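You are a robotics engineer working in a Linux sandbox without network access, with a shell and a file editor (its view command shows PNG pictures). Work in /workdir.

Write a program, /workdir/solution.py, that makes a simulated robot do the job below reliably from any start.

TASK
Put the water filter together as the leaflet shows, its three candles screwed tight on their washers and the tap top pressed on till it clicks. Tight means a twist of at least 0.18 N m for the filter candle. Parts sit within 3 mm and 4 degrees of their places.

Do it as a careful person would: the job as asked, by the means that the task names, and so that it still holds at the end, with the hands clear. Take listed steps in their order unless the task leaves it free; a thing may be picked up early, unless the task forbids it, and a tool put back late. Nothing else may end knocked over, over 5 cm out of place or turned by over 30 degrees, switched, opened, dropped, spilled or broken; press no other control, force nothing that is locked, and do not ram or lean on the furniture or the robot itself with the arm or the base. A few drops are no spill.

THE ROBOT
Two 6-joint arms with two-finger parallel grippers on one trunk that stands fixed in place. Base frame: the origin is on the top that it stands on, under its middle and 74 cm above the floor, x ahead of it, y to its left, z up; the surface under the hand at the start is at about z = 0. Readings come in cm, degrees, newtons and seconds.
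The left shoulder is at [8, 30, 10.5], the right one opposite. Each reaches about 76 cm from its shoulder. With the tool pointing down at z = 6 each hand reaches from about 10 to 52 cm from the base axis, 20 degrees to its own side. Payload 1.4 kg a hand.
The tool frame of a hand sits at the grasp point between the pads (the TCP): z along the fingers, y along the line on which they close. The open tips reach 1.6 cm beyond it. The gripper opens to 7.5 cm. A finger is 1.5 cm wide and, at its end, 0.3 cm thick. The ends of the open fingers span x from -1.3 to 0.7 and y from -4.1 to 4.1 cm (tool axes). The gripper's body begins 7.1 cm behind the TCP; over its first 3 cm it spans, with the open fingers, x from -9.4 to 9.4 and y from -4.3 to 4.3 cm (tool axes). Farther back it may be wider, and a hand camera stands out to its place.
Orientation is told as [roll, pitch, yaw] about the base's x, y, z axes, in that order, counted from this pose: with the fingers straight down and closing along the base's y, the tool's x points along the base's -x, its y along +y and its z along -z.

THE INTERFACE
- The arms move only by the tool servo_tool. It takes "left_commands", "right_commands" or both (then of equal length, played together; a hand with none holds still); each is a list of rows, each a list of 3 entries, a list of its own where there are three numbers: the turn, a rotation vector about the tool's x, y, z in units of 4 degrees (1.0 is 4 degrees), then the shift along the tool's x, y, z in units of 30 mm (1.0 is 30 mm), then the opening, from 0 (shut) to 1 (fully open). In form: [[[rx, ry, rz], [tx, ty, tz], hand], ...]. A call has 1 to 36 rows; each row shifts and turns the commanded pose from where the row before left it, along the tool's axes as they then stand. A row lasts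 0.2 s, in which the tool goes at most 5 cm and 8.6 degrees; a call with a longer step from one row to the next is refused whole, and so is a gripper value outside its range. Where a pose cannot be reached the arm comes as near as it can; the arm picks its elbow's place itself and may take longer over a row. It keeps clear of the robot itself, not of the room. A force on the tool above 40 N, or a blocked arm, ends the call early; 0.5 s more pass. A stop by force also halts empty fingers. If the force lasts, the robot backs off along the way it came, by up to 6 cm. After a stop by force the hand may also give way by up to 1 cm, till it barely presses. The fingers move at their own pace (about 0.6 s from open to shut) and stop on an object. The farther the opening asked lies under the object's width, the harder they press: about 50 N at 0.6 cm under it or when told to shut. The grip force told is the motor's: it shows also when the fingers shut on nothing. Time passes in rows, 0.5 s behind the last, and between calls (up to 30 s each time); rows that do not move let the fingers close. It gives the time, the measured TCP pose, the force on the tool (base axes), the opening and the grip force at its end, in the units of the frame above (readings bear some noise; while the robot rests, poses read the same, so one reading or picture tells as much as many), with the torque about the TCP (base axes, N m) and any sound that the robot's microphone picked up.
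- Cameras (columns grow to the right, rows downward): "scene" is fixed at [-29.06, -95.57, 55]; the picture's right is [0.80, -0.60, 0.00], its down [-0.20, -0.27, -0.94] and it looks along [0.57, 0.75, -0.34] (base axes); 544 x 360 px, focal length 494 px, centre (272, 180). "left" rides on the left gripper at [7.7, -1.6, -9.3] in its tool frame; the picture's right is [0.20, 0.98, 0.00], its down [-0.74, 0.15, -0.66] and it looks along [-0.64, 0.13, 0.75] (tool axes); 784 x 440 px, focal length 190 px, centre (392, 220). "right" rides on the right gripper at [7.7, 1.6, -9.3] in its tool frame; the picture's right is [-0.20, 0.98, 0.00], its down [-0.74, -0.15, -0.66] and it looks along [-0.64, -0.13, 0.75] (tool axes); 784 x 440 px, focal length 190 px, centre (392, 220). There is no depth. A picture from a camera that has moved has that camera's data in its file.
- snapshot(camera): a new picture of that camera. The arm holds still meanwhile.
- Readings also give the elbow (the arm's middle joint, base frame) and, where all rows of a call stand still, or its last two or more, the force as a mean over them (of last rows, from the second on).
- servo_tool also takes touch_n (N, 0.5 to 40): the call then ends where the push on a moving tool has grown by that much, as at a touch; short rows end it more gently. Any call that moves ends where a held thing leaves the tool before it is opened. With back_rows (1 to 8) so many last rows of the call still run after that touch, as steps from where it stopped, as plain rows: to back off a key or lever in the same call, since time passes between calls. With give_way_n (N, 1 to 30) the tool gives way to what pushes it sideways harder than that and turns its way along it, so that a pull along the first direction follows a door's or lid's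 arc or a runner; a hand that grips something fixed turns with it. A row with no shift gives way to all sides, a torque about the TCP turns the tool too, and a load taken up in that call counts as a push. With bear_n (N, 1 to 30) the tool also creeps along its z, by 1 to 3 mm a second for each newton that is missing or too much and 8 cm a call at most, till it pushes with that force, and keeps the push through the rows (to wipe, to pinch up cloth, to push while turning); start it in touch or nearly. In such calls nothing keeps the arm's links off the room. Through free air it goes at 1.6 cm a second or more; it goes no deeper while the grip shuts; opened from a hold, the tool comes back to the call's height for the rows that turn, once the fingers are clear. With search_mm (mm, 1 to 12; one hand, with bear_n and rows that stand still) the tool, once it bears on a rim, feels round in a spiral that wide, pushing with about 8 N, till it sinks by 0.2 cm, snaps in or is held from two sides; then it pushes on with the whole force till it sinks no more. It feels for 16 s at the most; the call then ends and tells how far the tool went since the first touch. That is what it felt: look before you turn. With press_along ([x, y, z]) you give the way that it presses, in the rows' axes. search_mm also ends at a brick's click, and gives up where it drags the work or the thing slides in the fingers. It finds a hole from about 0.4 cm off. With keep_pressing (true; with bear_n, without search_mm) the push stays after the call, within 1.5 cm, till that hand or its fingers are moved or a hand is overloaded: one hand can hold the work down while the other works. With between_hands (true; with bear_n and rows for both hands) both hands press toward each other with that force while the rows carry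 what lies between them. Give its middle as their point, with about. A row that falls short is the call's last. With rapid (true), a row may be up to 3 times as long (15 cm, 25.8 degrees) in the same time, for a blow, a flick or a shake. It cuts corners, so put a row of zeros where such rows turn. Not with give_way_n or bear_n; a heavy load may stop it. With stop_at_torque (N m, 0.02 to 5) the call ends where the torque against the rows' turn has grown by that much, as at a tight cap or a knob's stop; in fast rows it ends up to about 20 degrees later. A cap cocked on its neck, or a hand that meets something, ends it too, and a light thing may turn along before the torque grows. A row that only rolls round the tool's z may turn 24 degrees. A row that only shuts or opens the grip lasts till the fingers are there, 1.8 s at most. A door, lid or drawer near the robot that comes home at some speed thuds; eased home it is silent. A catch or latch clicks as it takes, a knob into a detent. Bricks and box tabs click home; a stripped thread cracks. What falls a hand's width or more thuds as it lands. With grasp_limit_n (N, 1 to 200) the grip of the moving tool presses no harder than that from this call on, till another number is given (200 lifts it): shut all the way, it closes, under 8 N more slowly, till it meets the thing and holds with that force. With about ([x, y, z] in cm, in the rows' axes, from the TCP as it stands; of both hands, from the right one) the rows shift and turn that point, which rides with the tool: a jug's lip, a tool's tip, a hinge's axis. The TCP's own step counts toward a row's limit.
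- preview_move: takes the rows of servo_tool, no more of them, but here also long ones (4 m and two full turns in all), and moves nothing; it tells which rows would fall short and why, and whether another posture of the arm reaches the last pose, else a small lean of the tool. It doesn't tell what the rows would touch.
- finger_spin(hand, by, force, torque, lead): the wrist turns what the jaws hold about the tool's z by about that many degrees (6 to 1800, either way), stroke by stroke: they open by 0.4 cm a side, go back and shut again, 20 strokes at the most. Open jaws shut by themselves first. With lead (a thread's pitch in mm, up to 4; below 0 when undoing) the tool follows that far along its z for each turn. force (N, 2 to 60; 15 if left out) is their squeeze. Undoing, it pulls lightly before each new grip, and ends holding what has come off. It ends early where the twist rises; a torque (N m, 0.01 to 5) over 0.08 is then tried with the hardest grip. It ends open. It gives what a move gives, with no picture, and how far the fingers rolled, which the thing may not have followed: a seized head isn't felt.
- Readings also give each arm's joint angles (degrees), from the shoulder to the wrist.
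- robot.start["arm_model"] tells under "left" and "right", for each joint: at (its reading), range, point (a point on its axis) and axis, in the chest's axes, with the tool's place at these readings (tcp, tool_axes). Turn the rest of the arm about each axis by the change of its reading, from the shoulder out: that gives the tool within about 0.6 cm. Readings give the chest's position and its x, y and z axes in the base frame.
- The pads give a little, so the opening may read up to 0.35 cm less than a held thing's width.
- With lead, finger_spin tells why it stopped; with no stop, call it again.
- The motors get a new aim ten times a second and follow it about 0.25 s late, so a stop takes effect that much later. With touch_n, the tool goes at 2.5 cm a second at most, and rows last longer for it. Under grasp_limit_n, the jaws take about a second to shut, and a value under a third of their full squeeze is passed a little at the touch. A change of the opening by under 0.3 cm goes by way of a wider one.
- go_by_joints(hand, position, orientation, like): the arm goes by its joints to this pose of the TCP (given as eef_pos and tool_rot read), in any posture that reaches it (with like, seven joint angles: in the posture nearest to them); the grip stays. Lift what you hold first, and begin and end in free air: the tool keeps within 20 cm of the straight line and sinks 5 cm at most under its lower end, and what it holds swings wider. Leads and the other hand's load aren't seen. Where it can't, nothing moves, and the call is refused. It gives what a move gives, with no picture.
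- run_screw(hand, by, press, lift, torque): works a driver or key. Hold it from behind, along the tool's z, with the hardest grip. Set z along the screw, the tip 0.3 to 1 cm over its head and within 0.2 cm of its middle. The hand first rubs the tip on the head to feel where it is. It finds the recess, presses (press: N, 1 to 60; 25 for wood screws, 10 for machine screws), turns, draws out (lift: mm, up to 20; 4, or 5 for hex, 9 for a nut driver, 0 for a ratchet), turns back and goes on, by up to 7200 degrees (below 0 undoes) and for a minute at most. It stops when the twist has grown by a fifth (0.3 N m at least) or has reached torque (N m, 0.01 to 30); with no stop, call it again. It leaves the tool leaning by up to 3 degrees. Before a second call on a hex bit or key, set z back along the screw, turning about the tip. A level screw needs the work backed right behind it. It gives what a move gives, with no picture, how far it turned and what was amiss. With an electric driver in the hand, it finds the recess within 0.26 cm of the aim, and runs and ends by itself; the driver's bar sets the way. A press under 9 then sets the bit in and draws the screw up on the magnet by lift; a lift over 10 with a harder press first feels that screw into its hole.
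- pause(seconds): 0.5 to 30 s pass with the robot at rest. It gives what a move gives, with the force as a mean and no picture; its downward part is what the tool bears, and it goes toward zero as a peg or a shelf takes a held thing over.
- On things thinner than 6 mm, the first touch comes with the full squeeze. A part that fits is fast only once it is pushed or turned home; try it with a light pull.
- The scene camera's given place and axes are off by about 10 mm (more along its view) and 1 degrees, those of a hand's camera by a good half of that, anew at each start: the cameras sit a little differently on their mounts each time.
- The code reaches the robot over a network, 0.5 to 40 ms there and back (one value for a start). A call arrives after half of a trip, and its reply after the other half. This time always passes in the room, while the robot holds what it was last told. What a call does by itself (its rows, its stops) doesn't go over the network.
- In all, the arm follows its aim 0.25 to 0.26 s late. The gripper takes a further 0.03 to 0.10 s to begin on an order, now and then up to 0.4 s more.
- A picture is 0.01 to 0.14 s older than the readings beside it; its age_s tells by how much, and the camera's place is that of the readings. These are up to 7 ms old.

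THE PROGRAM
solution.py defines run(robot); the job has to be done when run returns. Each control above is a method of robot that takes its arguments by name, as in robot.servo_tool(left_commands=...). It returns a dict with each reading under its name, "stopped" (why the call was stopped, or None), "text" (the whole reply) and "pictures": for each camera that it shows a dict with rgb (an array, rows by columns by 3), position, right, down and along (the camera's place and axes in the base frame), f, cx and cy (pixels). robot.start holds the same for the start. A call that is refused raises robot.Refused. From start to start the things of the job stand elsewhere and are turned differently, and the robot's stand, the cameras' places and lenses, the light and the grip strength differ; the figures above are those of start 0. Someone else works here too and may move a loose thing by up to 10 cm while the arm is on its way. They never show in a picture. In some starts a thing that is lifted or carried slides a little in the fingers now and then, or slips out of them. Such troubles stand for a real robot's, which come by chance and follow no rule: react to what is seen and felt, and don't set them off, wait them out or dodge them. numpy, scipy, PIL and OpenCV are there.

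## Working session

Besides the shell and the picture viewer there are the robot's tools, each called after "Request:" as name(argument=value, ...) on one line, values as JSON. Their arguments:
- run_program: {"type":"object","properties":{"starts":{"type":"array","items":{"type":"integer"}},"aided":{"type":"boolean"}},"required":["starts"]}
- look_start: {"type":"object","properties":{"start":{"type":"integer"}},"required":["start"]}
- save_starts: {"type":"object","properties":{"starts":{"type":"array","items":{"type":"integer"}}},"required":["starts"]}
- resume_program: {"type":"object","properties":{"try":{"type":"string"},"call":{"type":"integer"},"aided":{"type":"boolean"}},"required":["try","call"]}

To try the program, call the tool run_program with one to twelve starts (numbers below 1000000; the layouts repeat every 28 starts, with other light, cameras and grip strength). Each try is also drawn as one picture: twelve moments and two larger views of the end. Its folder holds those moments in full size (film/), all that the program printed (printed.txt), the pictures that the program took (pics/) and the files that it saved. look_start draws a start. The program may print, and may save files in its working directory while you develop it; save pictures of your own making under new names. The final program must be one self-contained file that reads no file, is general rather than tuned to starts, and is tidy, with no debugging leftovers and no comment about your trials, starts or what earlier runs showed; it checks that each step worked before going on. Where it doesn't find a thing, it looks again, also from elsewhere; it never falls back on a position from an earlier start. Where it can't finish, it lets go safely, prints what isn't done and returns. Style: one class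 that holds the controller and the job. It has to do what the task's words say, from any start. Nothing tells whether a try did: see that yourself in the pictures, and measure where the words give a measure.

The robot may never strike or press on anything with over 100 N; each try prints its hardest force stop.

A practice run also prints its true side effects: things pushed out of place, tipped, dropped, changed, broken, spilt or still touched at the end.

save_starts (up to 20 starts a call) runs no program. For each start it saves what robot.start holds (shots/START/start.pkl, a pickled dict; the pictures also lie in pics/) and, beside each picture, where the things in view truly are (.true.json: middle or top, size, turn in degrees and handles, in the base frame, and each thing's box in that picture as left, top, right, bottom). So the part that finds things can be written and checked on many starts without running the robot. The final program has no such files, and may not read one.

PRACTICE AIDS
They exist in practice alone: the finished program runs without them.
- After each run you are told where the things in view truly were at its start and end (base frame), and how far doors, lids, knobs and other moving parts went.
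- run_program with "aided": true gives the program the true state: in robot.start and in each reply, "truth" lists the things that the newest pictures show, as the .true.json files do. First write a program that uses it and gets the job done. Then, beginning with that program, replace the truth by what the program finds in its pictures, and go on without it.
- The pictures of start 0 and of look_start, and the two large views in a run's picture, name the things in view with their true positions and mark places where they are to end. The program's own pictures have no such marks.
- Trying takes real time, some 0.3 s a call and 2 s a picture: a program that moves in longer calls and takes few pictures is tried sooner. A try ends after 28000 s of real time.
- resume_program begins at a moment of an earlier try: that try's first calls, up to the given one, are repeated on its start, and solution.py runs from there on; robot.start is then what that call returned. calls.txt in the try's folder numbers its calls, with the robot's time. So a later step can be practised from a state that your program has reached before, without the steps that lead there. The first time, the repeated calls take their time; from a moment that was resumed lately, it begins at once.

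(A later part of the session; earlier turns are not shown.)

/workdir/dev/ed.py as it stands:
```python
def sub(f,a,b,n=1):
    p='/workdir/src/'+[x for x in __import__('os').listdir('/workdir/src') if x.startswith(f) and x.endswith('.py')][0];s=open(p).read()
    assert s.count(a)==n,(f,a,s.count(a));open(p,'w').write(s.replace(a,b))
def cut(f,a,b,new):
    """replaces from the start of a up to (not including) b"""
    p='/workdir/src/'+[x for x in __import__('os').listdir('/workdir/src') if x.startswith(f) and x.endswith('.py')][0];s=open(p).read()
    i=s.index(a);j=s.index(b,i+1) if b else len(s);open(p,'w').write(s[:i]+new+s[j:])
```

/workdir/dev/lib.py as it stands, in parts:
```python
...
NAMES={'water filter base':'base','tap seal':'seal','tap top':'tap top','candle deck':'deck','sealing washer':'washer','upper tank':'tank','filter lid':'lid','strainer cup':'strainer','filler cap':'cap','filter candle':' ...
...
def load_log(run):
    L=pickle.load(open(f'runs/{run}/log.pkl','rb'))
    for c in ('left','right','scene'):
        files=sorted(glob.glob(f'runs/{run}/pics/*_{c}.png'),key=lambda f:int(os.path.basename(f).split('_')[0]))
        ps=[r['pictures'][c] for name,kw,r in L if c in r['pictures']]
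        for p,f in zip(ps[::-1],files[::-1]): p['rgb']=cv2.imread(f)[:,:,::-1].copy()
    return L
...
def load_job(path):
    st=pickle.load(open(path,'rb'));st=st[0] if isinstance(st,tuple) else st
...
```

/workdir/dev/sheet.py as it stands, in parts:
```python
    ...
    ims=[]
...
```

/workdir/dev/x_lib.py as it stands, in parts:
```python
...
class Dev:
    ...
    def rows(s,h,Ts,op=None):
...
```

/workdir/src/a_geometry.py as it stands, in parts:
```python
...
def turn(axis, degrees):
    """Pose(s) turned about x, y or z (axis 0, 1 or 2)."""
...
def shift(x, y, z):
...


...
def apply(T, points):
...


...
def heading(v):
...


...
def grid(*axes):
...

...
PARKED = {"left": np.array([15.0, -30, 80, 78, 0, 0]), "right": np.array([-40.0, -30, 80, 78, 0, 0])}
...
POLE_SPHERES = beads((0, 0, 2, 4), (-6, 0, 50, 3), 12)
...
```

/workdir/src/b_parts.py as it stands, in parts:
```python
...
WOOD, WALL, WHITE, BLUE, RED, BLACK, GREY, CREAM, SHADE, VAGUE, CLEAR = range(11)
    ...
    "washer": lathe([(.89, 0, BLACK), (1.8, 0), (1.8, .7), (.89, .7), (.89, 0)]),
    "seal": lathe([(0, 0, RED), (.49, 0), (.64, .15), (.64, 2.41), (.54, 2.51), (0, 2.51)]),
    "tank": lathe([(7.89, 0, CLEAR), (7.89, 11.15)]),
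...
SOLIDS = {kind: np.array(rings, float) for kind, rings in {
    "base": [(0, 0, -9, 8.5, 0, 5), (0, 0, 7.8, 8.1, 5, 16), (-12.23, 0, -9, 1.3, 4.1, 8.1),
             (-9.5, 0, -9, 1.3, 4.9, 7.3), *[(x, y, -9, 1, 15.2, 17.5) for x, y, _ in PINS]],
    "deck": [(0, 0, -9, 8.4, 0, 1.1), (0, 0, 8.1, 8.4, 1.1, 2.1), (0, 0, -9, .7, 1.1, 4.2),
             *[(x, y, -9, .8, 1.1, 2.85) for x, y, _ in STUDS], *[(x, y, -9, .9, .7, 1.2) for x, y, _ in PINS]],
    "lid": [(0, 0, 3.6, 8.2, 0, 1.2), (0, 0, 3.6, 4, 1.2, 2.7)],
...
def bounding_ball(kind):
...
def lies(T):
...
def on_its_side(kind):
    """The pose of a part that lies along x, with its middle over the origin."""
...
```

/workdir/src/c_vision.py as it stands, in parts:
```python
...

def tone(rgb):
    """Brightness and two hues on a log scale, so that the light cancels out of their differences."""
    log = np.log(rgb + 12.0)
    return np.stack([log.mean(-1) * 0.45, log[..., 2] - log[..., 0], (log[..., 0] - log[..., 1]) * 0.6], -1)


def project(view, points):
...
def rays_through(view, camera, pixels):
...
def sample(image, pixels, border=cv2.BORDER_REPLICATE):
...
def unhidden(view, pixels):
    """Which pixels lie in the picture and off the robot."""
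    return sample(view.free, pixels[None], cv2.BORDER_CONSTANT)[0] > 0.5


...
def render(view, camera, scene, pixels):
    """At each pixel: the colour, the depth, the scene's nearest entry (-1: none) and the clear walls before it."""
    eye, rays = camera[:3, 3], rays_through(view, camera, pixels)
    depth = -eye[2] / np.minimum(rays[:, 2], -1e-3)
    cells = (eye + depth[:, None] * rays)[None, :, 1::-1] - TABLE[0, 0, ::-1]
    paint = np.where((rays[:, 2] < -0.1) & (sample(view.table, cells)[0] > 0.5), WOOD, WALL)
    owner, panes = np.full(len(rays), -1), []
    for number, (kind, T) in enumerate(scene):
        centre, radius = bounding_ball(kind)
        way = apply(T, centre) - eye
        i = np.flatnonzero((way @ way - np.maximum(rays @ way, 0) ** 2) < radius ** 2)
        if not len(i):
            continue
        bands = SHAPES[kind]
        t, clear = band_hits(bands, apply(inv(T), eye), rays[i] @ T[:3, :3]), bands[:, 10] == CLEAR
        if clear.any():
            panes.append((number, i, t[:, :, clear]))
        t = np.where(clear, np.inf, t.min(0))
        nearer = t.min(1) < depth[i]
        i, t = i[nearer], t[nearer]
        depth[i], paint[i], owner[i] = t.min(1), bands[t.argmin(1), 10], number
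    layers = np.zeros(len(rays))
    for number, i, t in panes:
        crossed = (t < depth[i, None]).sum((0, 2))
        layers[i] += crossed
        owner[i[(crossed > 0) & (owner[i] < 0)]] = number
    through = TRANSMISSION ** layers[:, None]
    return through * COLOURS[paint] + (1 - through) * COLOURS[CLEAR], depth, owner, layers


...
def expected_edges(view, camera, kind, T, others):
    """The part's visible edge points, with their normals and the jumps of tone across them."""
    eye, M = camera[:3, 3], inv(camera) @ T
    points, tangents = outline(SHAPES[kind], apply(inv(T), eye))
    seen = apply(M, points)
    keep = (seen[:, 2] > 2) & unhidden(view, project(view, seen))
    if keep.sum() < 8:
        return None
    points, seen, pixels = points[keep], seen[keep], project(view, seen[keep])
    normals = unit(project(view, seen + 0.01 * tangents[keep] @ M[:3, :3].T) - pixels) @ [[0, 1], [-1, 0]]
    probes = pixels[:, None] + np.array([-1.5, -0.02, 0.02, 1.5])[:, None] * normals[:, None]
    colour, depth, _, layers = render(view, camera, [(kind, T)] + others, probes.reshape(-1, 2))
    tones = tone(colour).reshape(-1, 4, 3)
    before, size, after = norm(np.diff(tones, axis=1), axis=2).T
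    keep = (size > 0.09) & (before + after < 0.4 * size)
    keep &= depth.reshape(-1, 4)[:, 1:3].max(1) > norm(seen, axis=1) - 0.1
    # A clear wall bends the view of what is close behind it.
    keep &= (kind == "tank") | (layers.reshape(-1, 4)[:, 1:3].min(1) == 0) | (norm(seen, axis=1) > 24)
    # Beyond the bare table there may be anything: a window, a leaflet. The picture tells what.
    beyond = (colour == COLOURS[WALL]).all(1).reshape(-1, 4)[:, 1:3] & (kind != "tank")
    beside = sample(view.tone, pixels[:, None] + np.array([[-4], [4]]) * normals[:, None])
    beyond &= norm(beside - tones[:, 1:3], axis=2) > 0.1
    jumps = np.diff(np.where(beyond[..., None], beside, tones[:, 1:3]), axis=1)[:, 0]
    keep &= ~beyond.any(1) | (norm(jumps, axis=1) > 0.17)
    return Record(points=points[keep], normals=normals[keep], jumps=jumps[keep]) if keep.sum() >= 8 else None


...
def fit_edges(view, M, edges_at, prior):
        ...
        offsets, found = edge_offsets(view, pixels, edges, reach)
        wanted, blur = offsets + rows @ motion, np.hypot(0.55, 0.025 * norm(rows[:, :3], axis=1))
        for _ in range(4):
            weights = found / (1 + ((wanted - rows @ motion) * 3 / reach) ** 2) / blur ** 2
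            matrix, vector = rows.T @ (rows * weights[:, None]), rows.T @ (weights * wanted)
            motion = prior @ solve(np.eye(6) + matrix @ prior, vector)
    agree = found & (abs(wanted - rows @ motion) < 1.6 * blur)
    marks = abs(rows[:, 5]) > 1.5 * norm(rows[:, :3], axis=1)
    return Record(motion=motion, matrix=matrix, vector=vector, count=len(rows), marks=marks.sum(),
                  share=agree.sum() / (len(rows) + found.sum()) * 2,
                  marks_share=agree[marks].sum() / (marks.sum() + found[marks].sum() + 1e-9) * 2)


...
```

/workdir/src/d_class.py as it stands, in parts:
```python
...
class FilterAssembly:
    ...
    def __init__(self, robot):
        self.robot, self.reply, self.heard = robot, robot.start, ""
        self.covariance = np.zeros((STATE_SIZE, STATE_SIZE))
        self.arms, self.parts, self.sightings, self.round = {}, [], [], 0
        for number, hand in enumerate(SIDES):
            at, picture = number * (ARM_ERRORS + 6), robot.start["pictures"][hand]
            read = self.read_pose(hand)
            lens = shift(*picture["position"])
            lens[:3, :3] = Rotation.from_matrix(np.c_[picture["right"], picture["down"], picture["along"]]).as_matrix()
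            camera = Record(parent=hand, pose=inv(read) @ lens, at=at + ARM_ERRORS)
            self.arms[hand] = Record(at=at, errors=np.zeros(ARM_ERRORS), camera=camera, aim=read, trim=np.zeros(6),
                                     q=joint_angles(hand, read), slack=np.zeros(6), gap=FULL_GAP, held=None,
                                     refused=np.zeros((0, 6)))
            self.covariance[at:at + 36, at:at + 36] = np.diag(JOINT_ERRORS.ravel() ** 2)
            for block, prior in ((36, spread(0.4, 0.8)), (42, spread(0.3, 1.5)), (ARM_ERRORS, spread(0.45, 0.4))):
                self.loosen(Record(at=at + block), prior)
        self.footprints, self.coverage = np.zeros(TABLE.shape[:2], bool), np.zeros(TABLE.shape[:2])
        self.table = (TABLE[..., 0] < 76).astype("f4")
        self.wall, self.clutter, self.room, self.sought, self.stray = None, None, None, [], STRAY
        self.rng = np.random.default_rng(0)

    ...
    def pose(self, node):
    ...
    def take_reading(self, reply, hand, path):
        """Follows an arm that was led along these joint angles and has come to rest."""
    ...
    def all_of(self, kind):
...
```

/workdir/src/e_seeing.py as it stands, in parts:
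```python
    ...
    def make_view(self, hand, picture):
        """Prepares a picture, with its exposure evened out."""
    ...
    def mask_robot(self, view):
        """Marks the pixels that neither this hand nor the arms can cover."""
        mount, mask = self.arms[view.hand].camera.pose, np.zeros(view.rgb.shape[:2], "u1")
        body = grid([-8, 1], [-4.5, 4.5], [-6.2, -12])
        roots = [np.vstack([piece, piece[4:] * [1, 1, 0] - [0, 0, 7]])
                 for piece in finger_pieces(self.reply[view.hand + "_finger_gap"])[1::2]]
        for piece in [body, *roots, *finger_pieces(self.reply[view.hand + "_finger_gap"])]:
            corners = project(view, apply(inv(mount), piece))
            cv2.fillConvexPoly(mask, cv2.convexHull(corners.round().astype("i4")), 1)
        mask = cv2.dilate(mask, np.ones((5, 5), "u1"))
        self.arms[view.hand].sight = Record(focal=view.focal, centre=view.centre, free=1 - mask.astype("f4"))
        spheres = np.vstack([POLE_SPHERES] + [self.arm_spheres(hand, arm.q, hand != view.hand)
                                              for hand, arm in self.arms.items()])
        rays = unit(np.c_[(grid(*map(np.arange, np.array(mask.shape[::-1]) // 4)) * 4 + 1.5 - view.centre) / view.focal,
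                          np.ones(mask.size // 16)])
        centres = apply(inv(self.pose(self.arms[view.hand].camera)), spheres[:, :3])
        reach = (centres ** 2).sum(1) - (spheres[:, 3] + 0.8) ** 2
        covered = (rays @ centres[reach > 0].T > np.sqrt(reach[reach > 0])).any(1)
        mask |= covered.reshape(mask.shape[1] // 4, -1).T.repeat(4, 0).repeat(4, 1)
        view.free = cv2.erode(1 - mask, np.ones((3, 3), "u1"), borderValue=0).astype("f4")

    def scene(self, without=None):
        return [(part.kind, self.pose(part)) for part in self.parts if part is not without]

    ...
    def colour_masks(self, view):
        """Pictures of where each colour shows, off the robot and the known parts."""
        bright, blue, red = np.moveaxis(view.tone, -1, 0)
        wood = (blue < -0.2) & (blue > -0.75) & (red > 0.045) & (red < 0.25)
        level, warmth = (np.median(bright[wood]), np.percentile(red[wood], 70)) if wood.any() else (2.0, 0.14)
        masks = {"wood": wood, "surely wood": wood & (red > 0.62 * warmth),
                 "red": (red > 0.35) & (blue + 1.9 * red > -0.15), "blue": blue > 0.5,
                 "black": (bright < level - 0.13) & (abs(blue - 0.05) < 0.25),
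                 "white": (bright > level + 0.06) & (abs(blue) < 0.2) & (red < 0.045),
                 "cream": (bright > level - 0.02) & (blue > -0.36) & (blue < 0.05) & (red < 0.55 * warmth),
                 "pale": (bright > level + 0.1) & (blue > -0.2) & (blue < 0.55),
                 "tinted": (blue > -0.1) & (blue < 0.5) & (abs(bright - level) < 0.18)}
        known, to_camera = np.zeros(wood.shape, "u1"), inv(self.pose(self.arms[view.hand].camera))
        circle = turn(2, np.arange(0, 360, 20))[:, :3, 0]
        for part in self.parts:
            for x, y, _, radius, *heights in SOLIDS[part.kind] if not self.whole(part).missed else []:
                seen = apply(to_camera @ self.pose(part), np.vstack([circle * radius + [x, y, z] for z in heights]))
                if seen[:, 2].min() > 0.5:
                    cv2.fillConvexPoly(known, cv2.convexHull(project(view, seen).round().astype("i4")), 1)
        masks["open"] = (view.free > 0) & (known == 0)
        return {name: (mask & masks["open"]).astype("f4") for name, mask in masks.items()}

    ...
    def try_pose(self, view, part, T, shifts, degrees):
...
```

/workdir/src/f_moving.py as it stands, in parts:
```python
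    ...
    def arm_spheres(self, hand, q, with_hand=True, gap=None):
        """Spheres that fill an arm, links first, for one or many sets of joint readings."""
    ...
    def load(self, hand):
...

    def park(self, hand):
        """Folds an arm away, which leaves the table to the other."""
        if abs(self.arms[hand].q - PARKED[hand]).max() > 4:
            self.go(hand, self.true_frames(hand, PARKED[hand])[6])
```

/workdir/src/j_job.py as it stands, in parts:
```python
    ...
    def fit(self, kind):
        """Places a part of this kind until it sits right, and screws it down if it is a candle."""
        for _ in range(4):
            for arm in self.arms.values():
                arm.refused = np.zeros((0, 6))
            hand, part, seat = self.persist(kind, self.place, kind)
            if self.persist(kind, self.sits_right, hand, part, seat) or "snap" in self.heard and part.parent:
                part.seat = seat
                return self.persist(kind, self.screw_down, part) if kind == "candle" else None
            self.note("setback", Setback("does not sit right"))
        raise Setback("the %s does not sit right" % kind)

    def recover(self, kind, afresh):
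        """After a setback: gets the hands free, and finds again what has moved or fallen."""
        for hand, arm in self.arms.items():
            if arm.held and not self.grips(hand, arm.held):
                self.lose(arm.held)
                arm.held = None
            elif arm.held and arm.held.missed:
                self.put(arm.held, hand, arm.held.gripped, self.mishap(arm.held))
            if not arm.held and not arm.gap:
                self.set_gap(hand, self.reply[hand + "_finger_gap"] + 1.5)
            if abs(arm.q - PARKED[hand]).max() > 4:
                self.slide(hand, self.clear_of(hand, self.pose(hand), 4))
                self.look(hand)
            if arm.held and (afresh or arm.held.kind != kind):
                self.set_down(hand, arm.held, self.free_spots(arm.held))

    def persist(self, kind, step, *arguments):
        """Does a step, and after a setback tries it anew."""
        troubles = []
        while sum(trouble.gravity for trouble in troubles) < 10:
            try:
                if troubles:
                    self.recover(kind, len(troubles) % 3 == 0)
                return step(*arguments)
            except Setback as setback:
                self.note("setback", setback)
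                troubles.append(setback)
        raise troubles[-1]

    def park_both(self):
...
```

View /workdir/v/a.png

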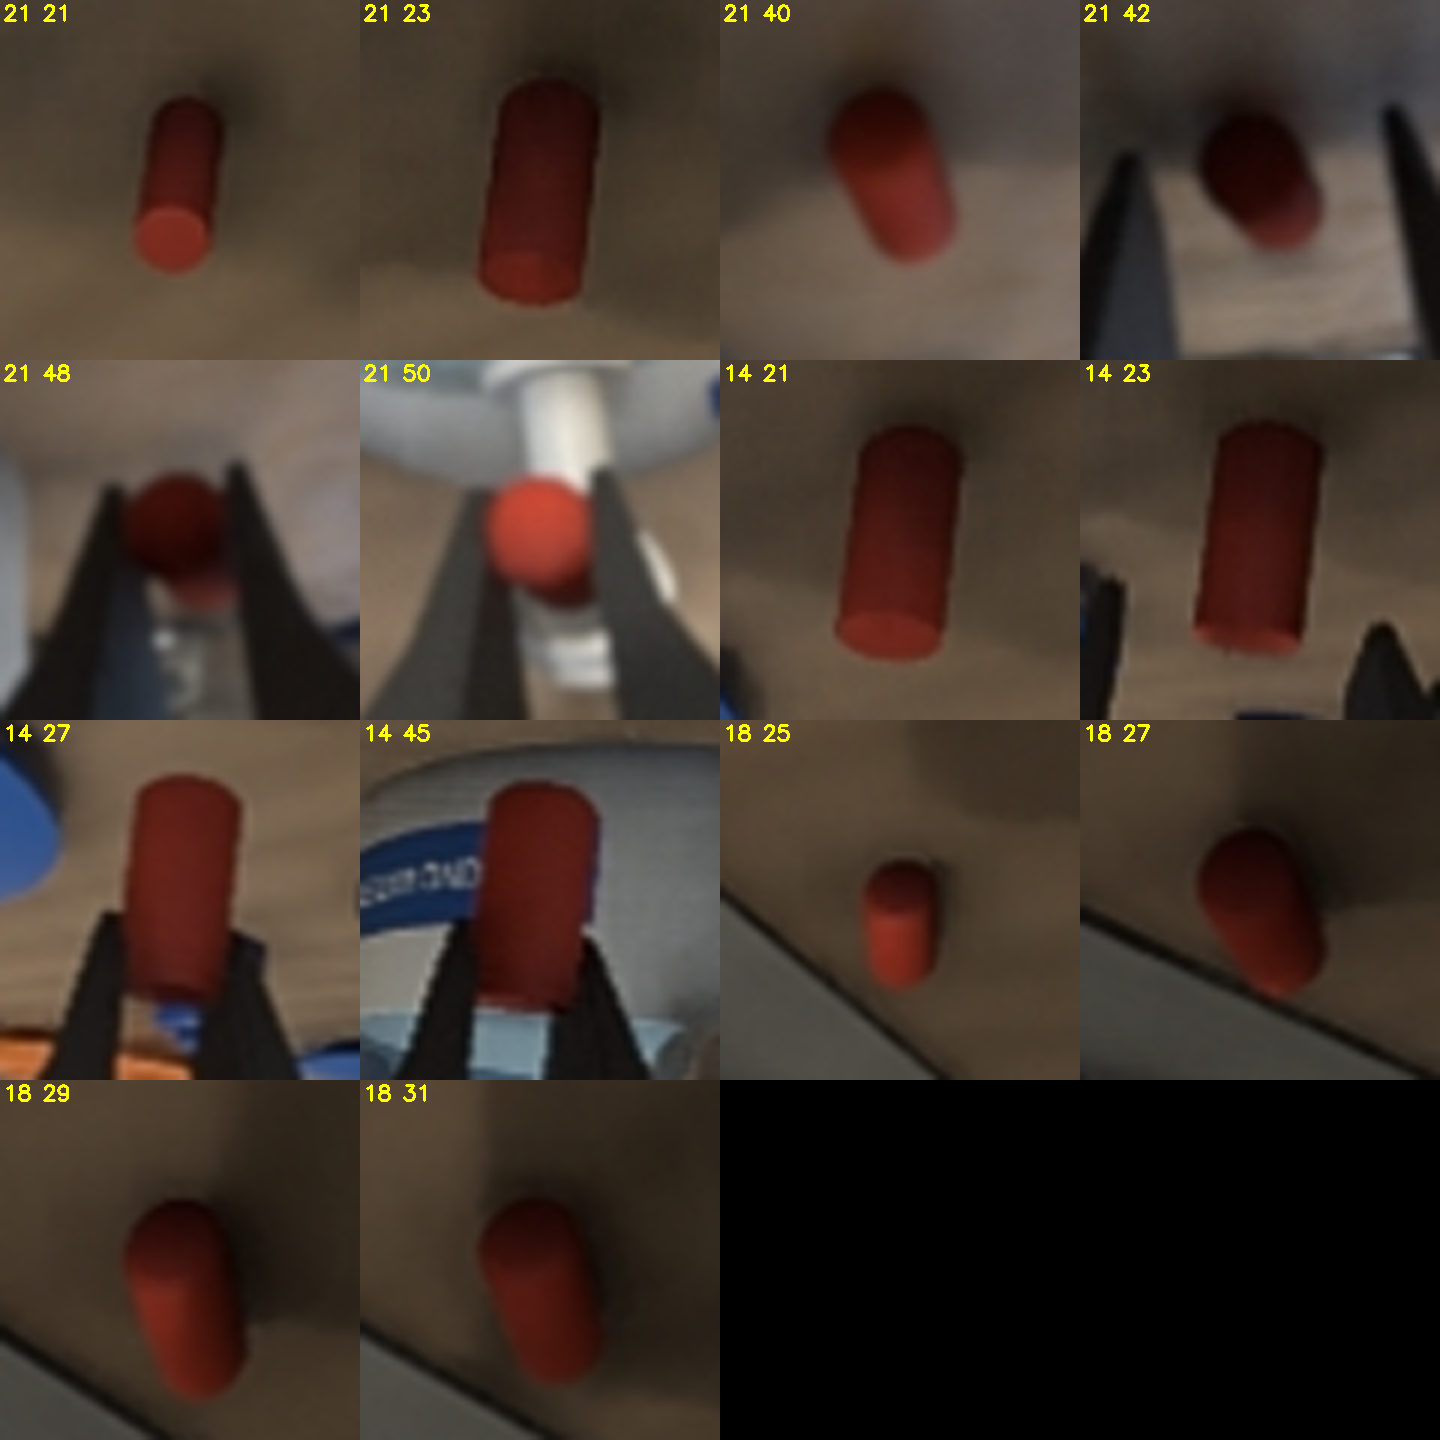

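```bash
cd /workdir && cat > dev/_e.py <<'EOF'
from ed import *
sub('b_','''(.64, .15), (.64, 2.41), (.54, 2.51), (0, 2.51)''','''(.64, .15), (.64, 2.51), (0, 2.51)''')
cut('e_','''        mask = cv2.dilate(mask, np.ones((5, 5), "u1"))''','    def scene(','''        view.free = cv2.erode(1 - mask, np.ones((7, 7), "u1"), borderValue=0).astype("f4")
        self.arms[view.hand].sight = Record(focal=view.focal, centre=view.centre, free=view.free)
        spheres = np.vstack([POLE_SPHERES] + [self.arm_spheres(hand, arm.q, hand != view.hand)
                                              for hand, arm in self.arms.items()])
        rays = rays_through(view, np.eye(4), grid(*map(np.arange, np.array(mask.shape[::-1]) // 4)) * 4 + 1.5)
        centres = apply(inv(self.pose(self.arms[view.hand].camera)), spheres[:, :3])
        outside = (centres ** 2).sum(1) - (spheres[:, 3] + 1) ** 2
        along, outside = rays @ centres[outside > 0].T, outside[outside > 0]
        depth = np.where(along > np.sqrt(outside), along - np.sqrt(abs(along ** 2 - outside)), FAR).min(1)
        view.arms = depth.reshape(mask.shape[1] // 4, -1).T.repeat(4, 0).repeat(4, 1).astype("f4")

''')
sub('e_','''"""Marks the pixels that neither this hand nor the arms can cover."""''','''"""Marks the pixels that this hand leaves free, and how far off an arm may show in them."""''')
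sub('e_','''        masks["open"] = (view.free > 0) & (known == 0)''','''        masks["open"] = (view.free > 0) & (view.arms == FAR) & (known == 0)''')
sub('c_','''    paint = np.where((rays[:, 2] < -0.1) & (sample(view.table, cells)[0] > 0.5), WOOD, WALL)
    owner, panes = np.full(len(rays), -1), []
''','''    arms = sample(view.arms, pixels[None].round())[0]
    paint = np.where((rays[:, 2] < -0.1) & (sample(view.table, cells)[0] > 0.5) & (arms == FAR), WOOD, WALL)
    depth, owner, panes = np.minimum(depth, arms), np.full(len(rays), -1), []
''')
sub('c_','''Which pixels lie in the picture and off the robot.''','''Which pixels lie in the picture and off the hand.''')
sub('c_','''there may be anything: a window, a leaflet.''','''there may be anything: a window, a leaflet, an arm.''')
sub('c_','''def tone(rgb):''','''FAR = 999


def tone(rgb):''')
sub('c_','''    return Record(motion=motion, matrix=matrix, vector=vector, count=len(rows), marks=marks.sum(),
''','''    return Record(motion=motion, matrix=matrix, vector=vector, count=len(rows), marks=marks.sum(),
                  misfit=np.where(found, np.minimum(abs(wanted - rows @ motion), 2), 2).mean(),
''')
sub('d_','''                                     refused=np.zeros((0, 6)))''','''                                     refused=np.zeros((0, 6)), stumbles=[])''')
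sub('j_','''                troubles.append(setback)
''','''                troubles.append(setback)
                self.shun_stumbles()
''')
sub('j_','''    def persist(self''','''    def shun_stumbles(self):
        """A posture in which things have gone wrong twice is shunned."""
        for hand, arm in self.arms.items():
            if any(abs(arm.q - q).max() < 3 for q in arm.stumbles) and not self.is_parked(hand):
                arm.refused = np.vstack([arm.refused, arm.q])
            arm.stumbles.append(arm.q)

    def persist(self''')
sub('j_','''                arm.refused = np.zeros((0, 6))
''','''                arm.refused, arm.stumbles = np.zeros((0, 6)), []
''')
sub('j_','''            if abs(arm.q - PARKED[hand]).max() > 4:
''','''            if not self.is_parked(hand):
''')
sub('f_','''    def park(self, hand):''','''    def is_parked(self, hand):
        return abs(self.arms[hand].q - PARKED[hand]).max() < 4

    def park(self, hand):''')
sub('f_','''        if abs(self.arms[hand].q - PARKED[hand]).max() > 4:
''','''        if not self.is_parked(hand):
''')
EOF
cd dev && python3 _e.py && cd .. && cat dev/lk.py && ls runs/027_start14/lk_* | tr '\n' ' ' && python3 dev/lk.py 027_start14:301 027_start14:299
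```

```text
from lib import *
# lk.py RUN:n ... replays saved looks with the present code
ims=[]
for a in sys.argv[1:]:
    run,n=a.split(':');st,hand,pic,truth=pickle.load(open(f'runs/{run}/lk_{int(n):04d}.pkl','rb'))
    job=FilterAssembly.__new__(FilterAssembly);vars(job).update(st);job.room=None
    def note(w,*b):
        if w=='mishap': print('   MISHAP',b[0].kind,fs(b[1]),fs(b[2]),b[2].evidence-b[1].evidence,b[2].motion[:3],b[2].motion[3:]/DEG)
        if w=='try': print('   try',b[1].kind,b[2],fs(b[3]))
    job.note=note
    for p in job.parts:p.missed=min(p.missed,p.parent is None)
    t=time.time();v=job.look(hand,pic)
    print(a,'; '.join(f'{p.kind}{"!"*p.missed} '+fs(v.fits[p.at]) for p in job.parts if v.fits.get(p.at)),round(time.time()-t,2))
    ims.append(draw(job,v)[:700,200:1368])
sheet(ims,'v/a.png',2,.75)
runs/027_start14/lk_0021.pkl runs/027_start14/lk_0023.pkl runs/027_start14/lk_0027.pkl runs/027_start14/lk_0059.pkl runs/027_start14/lk_0061.pkl runs/027_start14/lk_0066.pkl runs/027_start14/lk_0091.pkl runs/027_start14/lk_0099.pkl runs/027_start14/lk_0104.pkl runs/027_start14/lk_0118.pkl runs/027_start14/lk_0123.pkl runs/027_start14/lk_0128.pkl runs/027_start14/lk_0144.pkl runs/027_start14/lk_0146.pkl runs/027_start14/lk_0148.pkl runs/027_start14/lk_0163.pkl runs/027_start14/lk_0165.pkl runs/027_start14/lk_0167.pkl runs/027_start14/lk_0199.pkl runs/027_start14/lk_0201.pkl runs/027_start14/lk_0205.pkl runs/027_start14/lk_0240.pkl runs/027_start14/lk_0242.pkl runs/027_start14/lk_0247.pkl runs/027_start14/lk_0260.pkl runs/027_start14/lk_0262.pkl runs/027_start14/lk_0267.pkl runs/027_start14/lk_0297.pkl runs/027_start14/lk_0299.pkl runs/027_start14/lk_0301.pkl runs/027_start14/lk_0303.pkl runs/027_start14/lk_0305.pkl runs/027_start14/lk_0307.pkl runs/027_start14/lk_0309.pkl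 runs/027_start14/lk_0311.pkl runs/027_start14/lk_0313.pkl runs/027_start14/lk_0315.pkl runs/027_start14/lk_0317.pkl runs/027_start14/lk_0319.pkl runs/027_start14/lk_0321.pkl runs/027_start14/lk_0323.pkl runs/027_start14/lk_0325.pkl runs/027_start14/lk_0329.pkl runs/027_start14/lk_0331.pkl runs/027_start14/lk_0333.pkl runs/027_start14/lk_0335.pkl runs/027_start14/lk_0337.pkl runs/027_start14/lk_0339.pkl runs/027_start14/lk_0341.pkl runs/027_start14/lk_0343.pkl runs/027_start14/lk_0345.pkl runs/027_start14/lk_0347.pkl runs/027_start14/lk_0349.pkl runs/027_start14/lk_0351.pkl runs/027_start14/lk_0353.pkl runs/027_start14/lk_0355.pkl runs/027_start14/lk_0357.pkl 027_start14:301 candle n117 sh0.67 col0.93 sur1 ok; candle n84 sh0.92 col0.95 sur2 ok; candle n54 sh0.93 col0.89 sur1 ok 0.13
027_start14:299 candle n56 sh0.67 col0.95 sur1 ok; candle n63 sh0.96 col0.95 sur1 ok; candle n42 sh0.95 col0.90 sur0 ok 0.08
```

```bash
cd /workdir && cat > dev/t24.py <<'EOF'
from lib import *
from multiprocessing import Pool
def rests(kind):
    return [np.eye(4),shift(0,0,SOLIDS[kind][:,5].max())@turn(1,180)]+[turn(2,y)@on_its_side(kind) for y in range(0,360,15)]
def overlap(job,view,part,T):
    C=job.pose(job.arms[view.hand].camera);centre,radius=bounding_ball(part.kind)
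    px=project(view,apply(inv(C)@T,centre)+grid(*[np.linspace(-1.3*radius,1.3*radius,70)]*2,[0]));px=px[unhidden(view,px)]
    col,_,owner,_=render(view,C,[(part.kind,T)]+job.scene(part),px)
    rgb=sample(view.rgb,px[None])[0];t=tone(rgb);v=t[:,2] if part.kind=='seal' else t[:,1]
    own=owner==0;bg=owner<0
    if own.sum()<20 or bg.sum()<20: return 1
    lo,hi=np.median(v[bg]),np.median(v[own]);f=np.clip((v-lo)/(hi-lo+1e-6),0,1);f=np.clip((f-.5)*3+.5,0,1)
    return (abs(f-own)[own|bg]).sum()/own.sum()
def one(run):
    L=load_log(run);job=load_job(f'runs/{run}/ck_0.pkl');out=[];job.robot=None
    job.parts=[p for p in job.parts if p.kind in('seal','tap top','base','tank')]
    for n,(name,kw,r) in enumerate(L):
        if name=='servo_tool': job.take_reading(r,'left' if 'left_commands' in kw else 'right',[]);job.arms['left'].gap=r['left_finger_gap']
        if name!='snapshot' or n<16: continue
        hand=kw['camera'];C=job.pose(job.arms[hand].camera)
        for t in r['truth']:
            k=NAMES.get(t['name'])
            if k not in('seal','tap top') or t['centre'][2]>1.8 or norm(C[:3,3]-t['centre'])>21 or apply(inv(C),t['centre'])[2]<8 or r[hand+'_grip_force']>10: continue
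            if t['tilt']<20 and sum(o[2]==k and o[3]<20 for o in out)>=3: continue
            view=job.make_view(hand,r['pictures'][hand]);part=job.all_of(k)[0]
            u=project(view,apply(inv(C),t['centre']));m=((view.tone[...,2]>.35)&(view.tone[...,1]+1.9*view.tone[...,2]>-.15) if k=='seal' else view.tone[...,1]>.5)&(view.free>0)
            c,lab,st,cen=cv2.connectedComponentsWithStats(m.astype('u1'));d=norm(cen-u,axis=1)+999*((st[:,4]<60)|(st[:,4]>5000));i=d.argmin()
            if d[i]>30: continue
            ray=rays_through(view,C,cen[i][None])[0];rows=[]
            for R in rests(k):
                h=apply(R,bounding_ball(k)[0])[2];p=C[:3,3]+ray*(h-C[2,3])/ray[2]
                f=job.try_pose(view,part,shift(*p[:2],0)@R,.3,5*lies(R))
                rows.append((f.misfit,f.share,overlap(job,view,part,f.pose),f.count) if f else (2,0,1,0))
            out.append((run,n,k,t['tilt'],t['yaw'],norm(C[:3,3]-t['centre']),heading(ray),np.degrees(np.arcsin(-ray[2])),np.array(rows)))
    return out
if __name__=='__main__':
    runs=[os.path.basename(d) for d in sorted(glob.glob('runs/02[457]_*'))]
    res=sum(Pool(2).map(one,runs,1),[]);pickle.dump(res,open('dev/study.pkl','wb'));print(len(res))
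EOF
time OMP_NUM_THREADS=1 python3 dev/t24.py && cat > dev/t25.py <<'EOF'
from lib import *
res=pickle.load(open('dev/study.pkl','rb'))
names=['up','down']+[str(y) for y in range(0,360,15)]
for k in('seal','tap top'):
  for j,nm in((0,'misfit'),(2,'overlap')):
    U=np.array([r[8][:,j] for r in res if r[2]==k and r[3]<20])
    print(k,nm,len(U),'up',np.percentile(U[:,0],[10,50,90]),'down-up',np.percentile(U[:,1]-U[:,0],[0,5,10,25,50,90]),'lying-up',np.percentile(U[:,2:].min(1)-U[:,0],[0,5,10,50]))
for r in res:
    if r[3]>20:
        s=f'{r[0]} {r[1]} {r[2]} t{r[3]} y{r[4]:.0f} d{r[5]:.0f} h{r[6]:.0f} e{r[7]:.0f}'
        for j in (0,2):
            v=r[8][:,j];b=2+v[2:].argmin();o=2+(b-2+12)%24
            s+=f' | {names[b]} {v[b]:.2f} opp {min(v[2+(o-3)%24],v[o],v[2+(o-1)%24]):.2f} up {v[0]:.2f} dn {v[1]:.2f}'
        print(s)
EOF
python3 dev/t25.py
```

```text
multiprocessing.pool.RemoteTraceback: 
"""
Traceback (most recent call last):
  File "/workdir/dev/t24.py", line 23, in one
    if k not in('seal','tap top') or t['centre'][2]>1.8 or norm(C[:3,3]-t['centre'])>21 or apply(inv(C),t['centre'])[2]<8 or r[hand+'_grip_force']>10: continue
                                                                                                                             ~^^^^^^^^^^^^^^^^^^^^
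KeyError: 'right_grip_force'
"""

The above exception was the direct cause of the following exception:

Traceback (most recent call last):
  File "/workdir/dev/t24.py", line 38, in <module>
    res=sum(Pool(2).map(one,runs,1),[]);pickle.dump(res,open('dev/study.pkl','wb'));print(len(res))
            ~~~~~~~~~~~^^^^^^^^^^^^
KeyError: 'right_grip_force'

real	0m13.023s
user	0m16.340s
sys	0m1.323s
python3.13: can't open file '/workdir/dev/t25.py': [Errno 2] No such file or directory
```

```bash
cd /workdir && sed -i "s/r\[hand+'_grip_force'\]>10/job.reply[hand+'_grip_force']>10/" dev/t24.py && time OMP_NUM_THREADS=1 python3 dev/t24.py 2>&1 | tail -5; cat > dev/t25.py <<'EOF'
from lib import *
res=pickle.load(open('dev/study.pkl','rb'))
names=['up','down']+[str(y) for y in range(0,360,15)]
for k in('seal','tap top'):
  for j,nm in((0,'misfit'),(2,'overlap')):
    U=np.array([r[8][:,j] for r in res if r[2]==k and r[3]<20])
    print(k,nm,len(U),'up',np.percentile(U[:,0],[10,50,90]),'down-up',np.percentile(U[:,1]-U[:,0],[0,5,10,25,50,90]),'lying-up',np.percentile(U[:,2:].min(1)-U[:,0],[0,5,10,50]))
for r in res:
    if r[3]>20:
        s=f'{r[0][2:]} {r[1]} {r[2]} t{r[3]} y{r[4]:.0f} d{r[5]:.0f} h{r[6]:.0f} e{r[7]:.0f}'
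        for j in (0,2):
            v=r[8][:,j];b=2+v[2:].argmin();o=2+(b-2+12)%24
            s+=f' | {names[b]} {v[b]:.2f} opp {min(v[2+(o-3)%24],v[o],v[2+(o-1)%24]):.2f} up {v[0]:.2f} dn {v[1]:.2f}'
        print(s)
EOF
python3 dev/t25.py | head -70
```

```text
107
seal misfit 28 up [0.1  0.16 0.22] down-up [-0.1  -0.08 -0.05 -0.02 -0.    0.05] lying-up [0.24 0.35 0.41 0.52]
seal overlap 28 up [0.05 0.07 0.11] down-up [-0.02 -0.01 -0.01 -0.    0.    0.02] lying-up [0.   0.01 0.03 0.22]
tap top misfit 29 up [0.2  0.29 0.84] down-up [-0.16  0.02  0.03  0.15  0.23  0.48] lying-up [-0.59 -0.44  0.18  0.5 ]
tap top overlap 29 up [0.05 0.09 0.31] down-up [-0.61 -0.15 -0.08 -0.01  0.01  0.03] lying-up [-1.02 -0.33 -0.02  0.04]
5_start19 40 seal t180 y-61 d16 h-99 e35 | 75 0.65 opp 0.66 up 0.10 dn 0.10 | 75 0.14 opp 0.15 up 0.06 dn 0.05
5_start19 42 seal t180 y-61 d15 h-98 e26 | 255 0.61 opp 0.62 up 0.17 dn 0.08 | 270 0.36 opp 0.36 up 0.06 dn 0.06
5_start23 84 tap top t90 y-136 d16 h-89 e70 | 300 0.21 opp 0.61 up 1.23 dn 1.21 | 300 0.06 opp 0.15 up 0.15 dn 0.18
5_start23 86 tap top t90 y-136 d13 h-85 e64 | 300 0.29 opp 0.57 up 1.31 dn 1.41 | 300 0.06 opp 0.09 up 0.19 dn 0.19
5_start23 112 tap top t90 y-88 d19 h54 e86 | 15 0.25 opp 0.66 up 1.04 dn 1.05 | 0 0.06 opp 0.19 up 0.15 dn 0.15
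5_start23 115 tap top t90 y-88 d20 h10 e73 | 0 0.17 opp 0.64 up 0.70 dn 0.70 | 345 0.05 opp 0.11 up 0.11 dn 0.11
5_start23 118 tap top t90 y-88 d19 h15 e59 | 0 0.14 opp 0.38 up 0.83 dn 0.84 | 0 0.04 opp 0.06 up 0.11 dn 0.11
5_start23 122 tap top t90 y-88 d18 h-52 e82 | 0 0.12 opp 0.62 up 0.84 dn 0.78 | 0 0.05 opp 0.18 up 0.16 dn 0.16
5_start23 125 tap top t90 y-88 d21 h-26 e71 | 0 0.19 opp 0.65 up 0.91 dn 0.91 | 345 0.05 opp 0.11 up 0.15 dn 0.14
5_start23 127 tap top t90 y-88 d18 h15 e73 | 0 0.21 opp 0.61 up 0.96 dn 0.92 | 15 0.05 opp 0.10 up 0.12 dn 0.12
5_start23 130 tap top t90 y-88 d21 h12 e67 | 0 0.20 opp 0.45 up 0.72 dn 0.73 | 15 0.05 opp 0.08 up 0.12 dn 0.11
5_start23 135 tap top t90 y-88 d18 h46 e53 | 0 0.28 opp 0.42 up 1.20 dn 1.21 | 0 0.05 opp 0.08 up 0.20 dn 0.20
5_start23 138 tap top t90 y-88 d18 h21 e55 | 0 0.24 opp 0.25 up 0.95 dn 1.00 | 345 0.03 opp 0.05 up 0.12 dn 0.13
7_start14 72 tap top t90 y29 d18 h-49 e42 | 150 0.29 opp 0.30 up 0.83 dn 0.86 | 105 0.04 opp 0.05 up 0.10 dn 0.10
7_start14 74 tap top t90 y29 d15 h-50 e33 | 120 0.27 opp 0.27 up 1.01 dn 1.03 | 315 0.04 opp 0.04 up 0.11 dn 0.12
7_start14 76 tap top t90 y29 d13 h-50 e16 | 300 0.21 opp 0.22 up 1.31 dn 1.15 | 105 0.09 opp 0.10 up 0.19 dn 0.20
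7_start14 144 tap top t90 y46 d17 h-38 e17 | 150 0.24 opp 0.30 up 1.04 dn 1.02 | 135 0.18 opp 0.19 up 0.33 dn 0.22
7_start14 146 tap top t90 y46 d15 h-42 e29 | 150 0.30 opp 0.31 up 0.97 dn 1.11 | 300 0.05 opp 0.05 up 0.11 dn 0.13
7_start14 148 tap top t90 y46 d14 h-41 e16 | 135 0.22 opp 0.23 up 1.11 dn 1.24 | 120 0.17 opp 0.18 up 0.31 dn 0.24
7_start14 150 tap top t90 y46 d17 h-43 e22 | 150 0.31 opp 0.32 up 1.13 dn 1.22 | 300 0.07 opp 0.07 up 0.17 dn 0.15
7_start14 165 tap top t90 y46 d15 h-41 e31 | 315 0.23 opp 0.24 up 0.86 dn 1.05 | 150 0.05 opp 0.05 up 0.11 dn 0.12
7_start14 167 tap top t90 y46 d13 h-41 e17 | 315 0.21 opp 0.22 up 1.04 dn 1.22 | 120 0.17 opp 0.18 up 0.31 dn 0.24
7_start14 169 tap top t90 y46 d16 h-44 e25 | 315 0.32 opp 0.33 up 1.07 dn 1.19 | 150 0.07 opp 0.07 up 0.12 dn 0.14
7_start14 173 tap top t90 y46 d15 h-37 e27 | 315 0.31 opp 0.32 up 1.06 dn 1.14 | 315 0.06 opp 0.06 up 0.12 dn 0.14
7_start14 175 tap top t90 y46 d14 h-36 e13 | 315 0.23 opp 0.23 up 1.42 dn 1.00 | 135 0.22 opp 0.22 up 0.29 dn 0.30
7_start18 23 seal t90 y58 d19 h-47 e24 | 330 0.19 opp 0.22 up 1.45 dn 1.21 | 315 0.07 opp 0.07 up 0.51 dn 0.51
7_start18 27 seal t90 y58 d15 h-50 e23 | 330 0.43 opp 0.47 up 1.42 dn 1.56 | 135 0.08 opp 0.08 up 0.56 dn 0.52
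7_start18 29 seal t90 y58 d17 h-51 e33 | 150 0.23 opp 0.23 up 1.46 dn 1.50 | 315 0.06 opp 0.08 up 0.48 dn 0.49
7_start18 31 seal t90 y58 d15 h-50 e34 | 150 0.23 opp 0.23 up 1.32 dn 1.58 | 315 0.05 opp 0.08 up 0.48 dn 0.48
7_start18 33 seal t90 y58 d18 h-49 e38 | 150 0.22 opp 0.23 up 1.46 dn 1.47 | 330 0.06 opp 0.07 up 0.42 dn 0.42
7_start18 35 seal t90 y58 d14 h-50 e23 | 345 0.19 opp 0.26 up 1.50 dn 1.47 | 315 0.07 opp 0.08 up 0.57 dn 0.52
7_start18 37 seal t90 y58 d17 h-50 e32 | 315 0.29 opp 0.34 up 1.34 dn 1.60 | 135 0.06 opp 0.06 up 0.46 dn 0.49
7_start18 39 seal t90 y58 d15 h-50 e34 | 330 0.25 opp 0.27 up 1.34 dn 1.57 | 135 0.06 opp 0.06 up 0.47 dn 0.47
7_start18 41 seal t90 y58 d18 h-51 e38 | 345 0.18 opp 0.21 up 1.51 dn 1.51 | 315 0.07 opp 0.08 up 0.46 dn 0.43
7_start18 43 seal t90 y58 d14 h-51 e24 | 330 0.35 opp 0.41 up 1.53 dn 1.60 | 330 0.08 opp 0.08 up 0.56 dn 0.51
7_start18 45 seal t90 y58 d17 h-51 e33 | 330 0.25 opp 0.27 up 1.39 dn 1.30 | 315 0.06 opp 0.06 up 0.49 dn 0.49
7_start18 47 seal t90 y58 d15 h-51 e34 | 315 0.19 opp 0.26 up 1.58 dn 1.42 | 345 0.07 opp 0.08 up 0.48 dn 0.46
7_start18 49 seal t90 y58 d18 h-51 e38 | 330 0.15 opp 0.21 up 1.49 dn 1.54 | 315 0.13 opp 0.13 up 0.44 dn 0.46
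7_start18 51 seal t90 y58 d14 h-50 e23 | 135 0.30 opp 0.37 up 1.54 dn 1.56 | 135 0.07 opp 0.07 up 0.51 dn 0.49
7_start18 53 seal t90 y58 d17 h-51 e32 | 330 0.28 opp 0.28 up 1.35 dn 1.64 | 315 0.06 opp 0.08 up 0.47 dn 0.50
7_start18 55 seal t90 y58 d15 h-52 e34 | 315 0.24 opp 0.29 up 1.38 dn 1.52 | 315 0.05 opp 0.06 up 0.51 dn 0.52
7_start18 57 seal t90 y58 d18 h-51 e41 | 345 0.20 opp 0.25 up 1.55 dn 1.26 | 300 0.08 opp 0.18 up 0.41 dn 0.42
7_start18 59 seal t90 y58 d14 h-51 e23 | 330 0.32 opp 0.36 up 1.50 dn 1.53 | 315 0.07 opp 0.07 up 0.58 dn 0.51
7_start21 35 seal t90 y-172 d21 h-40 e52 | 90 0.14 opp 0.15 up 1.65 dn 1.51 | 270 0.05 opp 0.06 up 0.83 dn 0.87
7_start21 40 seal t90 y-172 d15 h90 e27 | 90 0.10 opp 0.13 up 1.30 dn 1.08 | 90 0.11 opp 0.16 up 0.40 dn 0.37
7_start21 42 seal t90 y-172 d14 h90 e14 | 90 0.13 opp 0.14 up 1.54 dn 1.54 | 90 0.23 opp 0.24 up 0.85 dn 1.33
7_start21 134 tap top t90 y-151 d13 h-3 e78 | 315 0.22 opp 0.65 up 0.99 dn 0.89 | 105 0.24 opp 0.37 up 0.44 dn 0.34
7_start21 136 tap top t90 y-152 d17 h1 e80 | 270 0.23 opp 0.66 up 0.90 dn 0.91 | 120 0.29 opp 0.41 up 0.51 dn 0.40
7_start21 142 tap top t90 y-152 d17 h-88 e77 | 300 0.19 opp 0.60 up 0.92 dn 0.98 | 120 0.26 opp 0.30 up 0.39 dn 0.32
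7_start21 144 tap top t90 y-152 d13 h-91 e72 | 285 0.32 opp 0.68 up 0.97 dn 1.03 | 120 0.25 opp 0.34 up 0.42 dn 0.32
real	0m32.812s
user	1m0.479s
sys	0m1.068s
```

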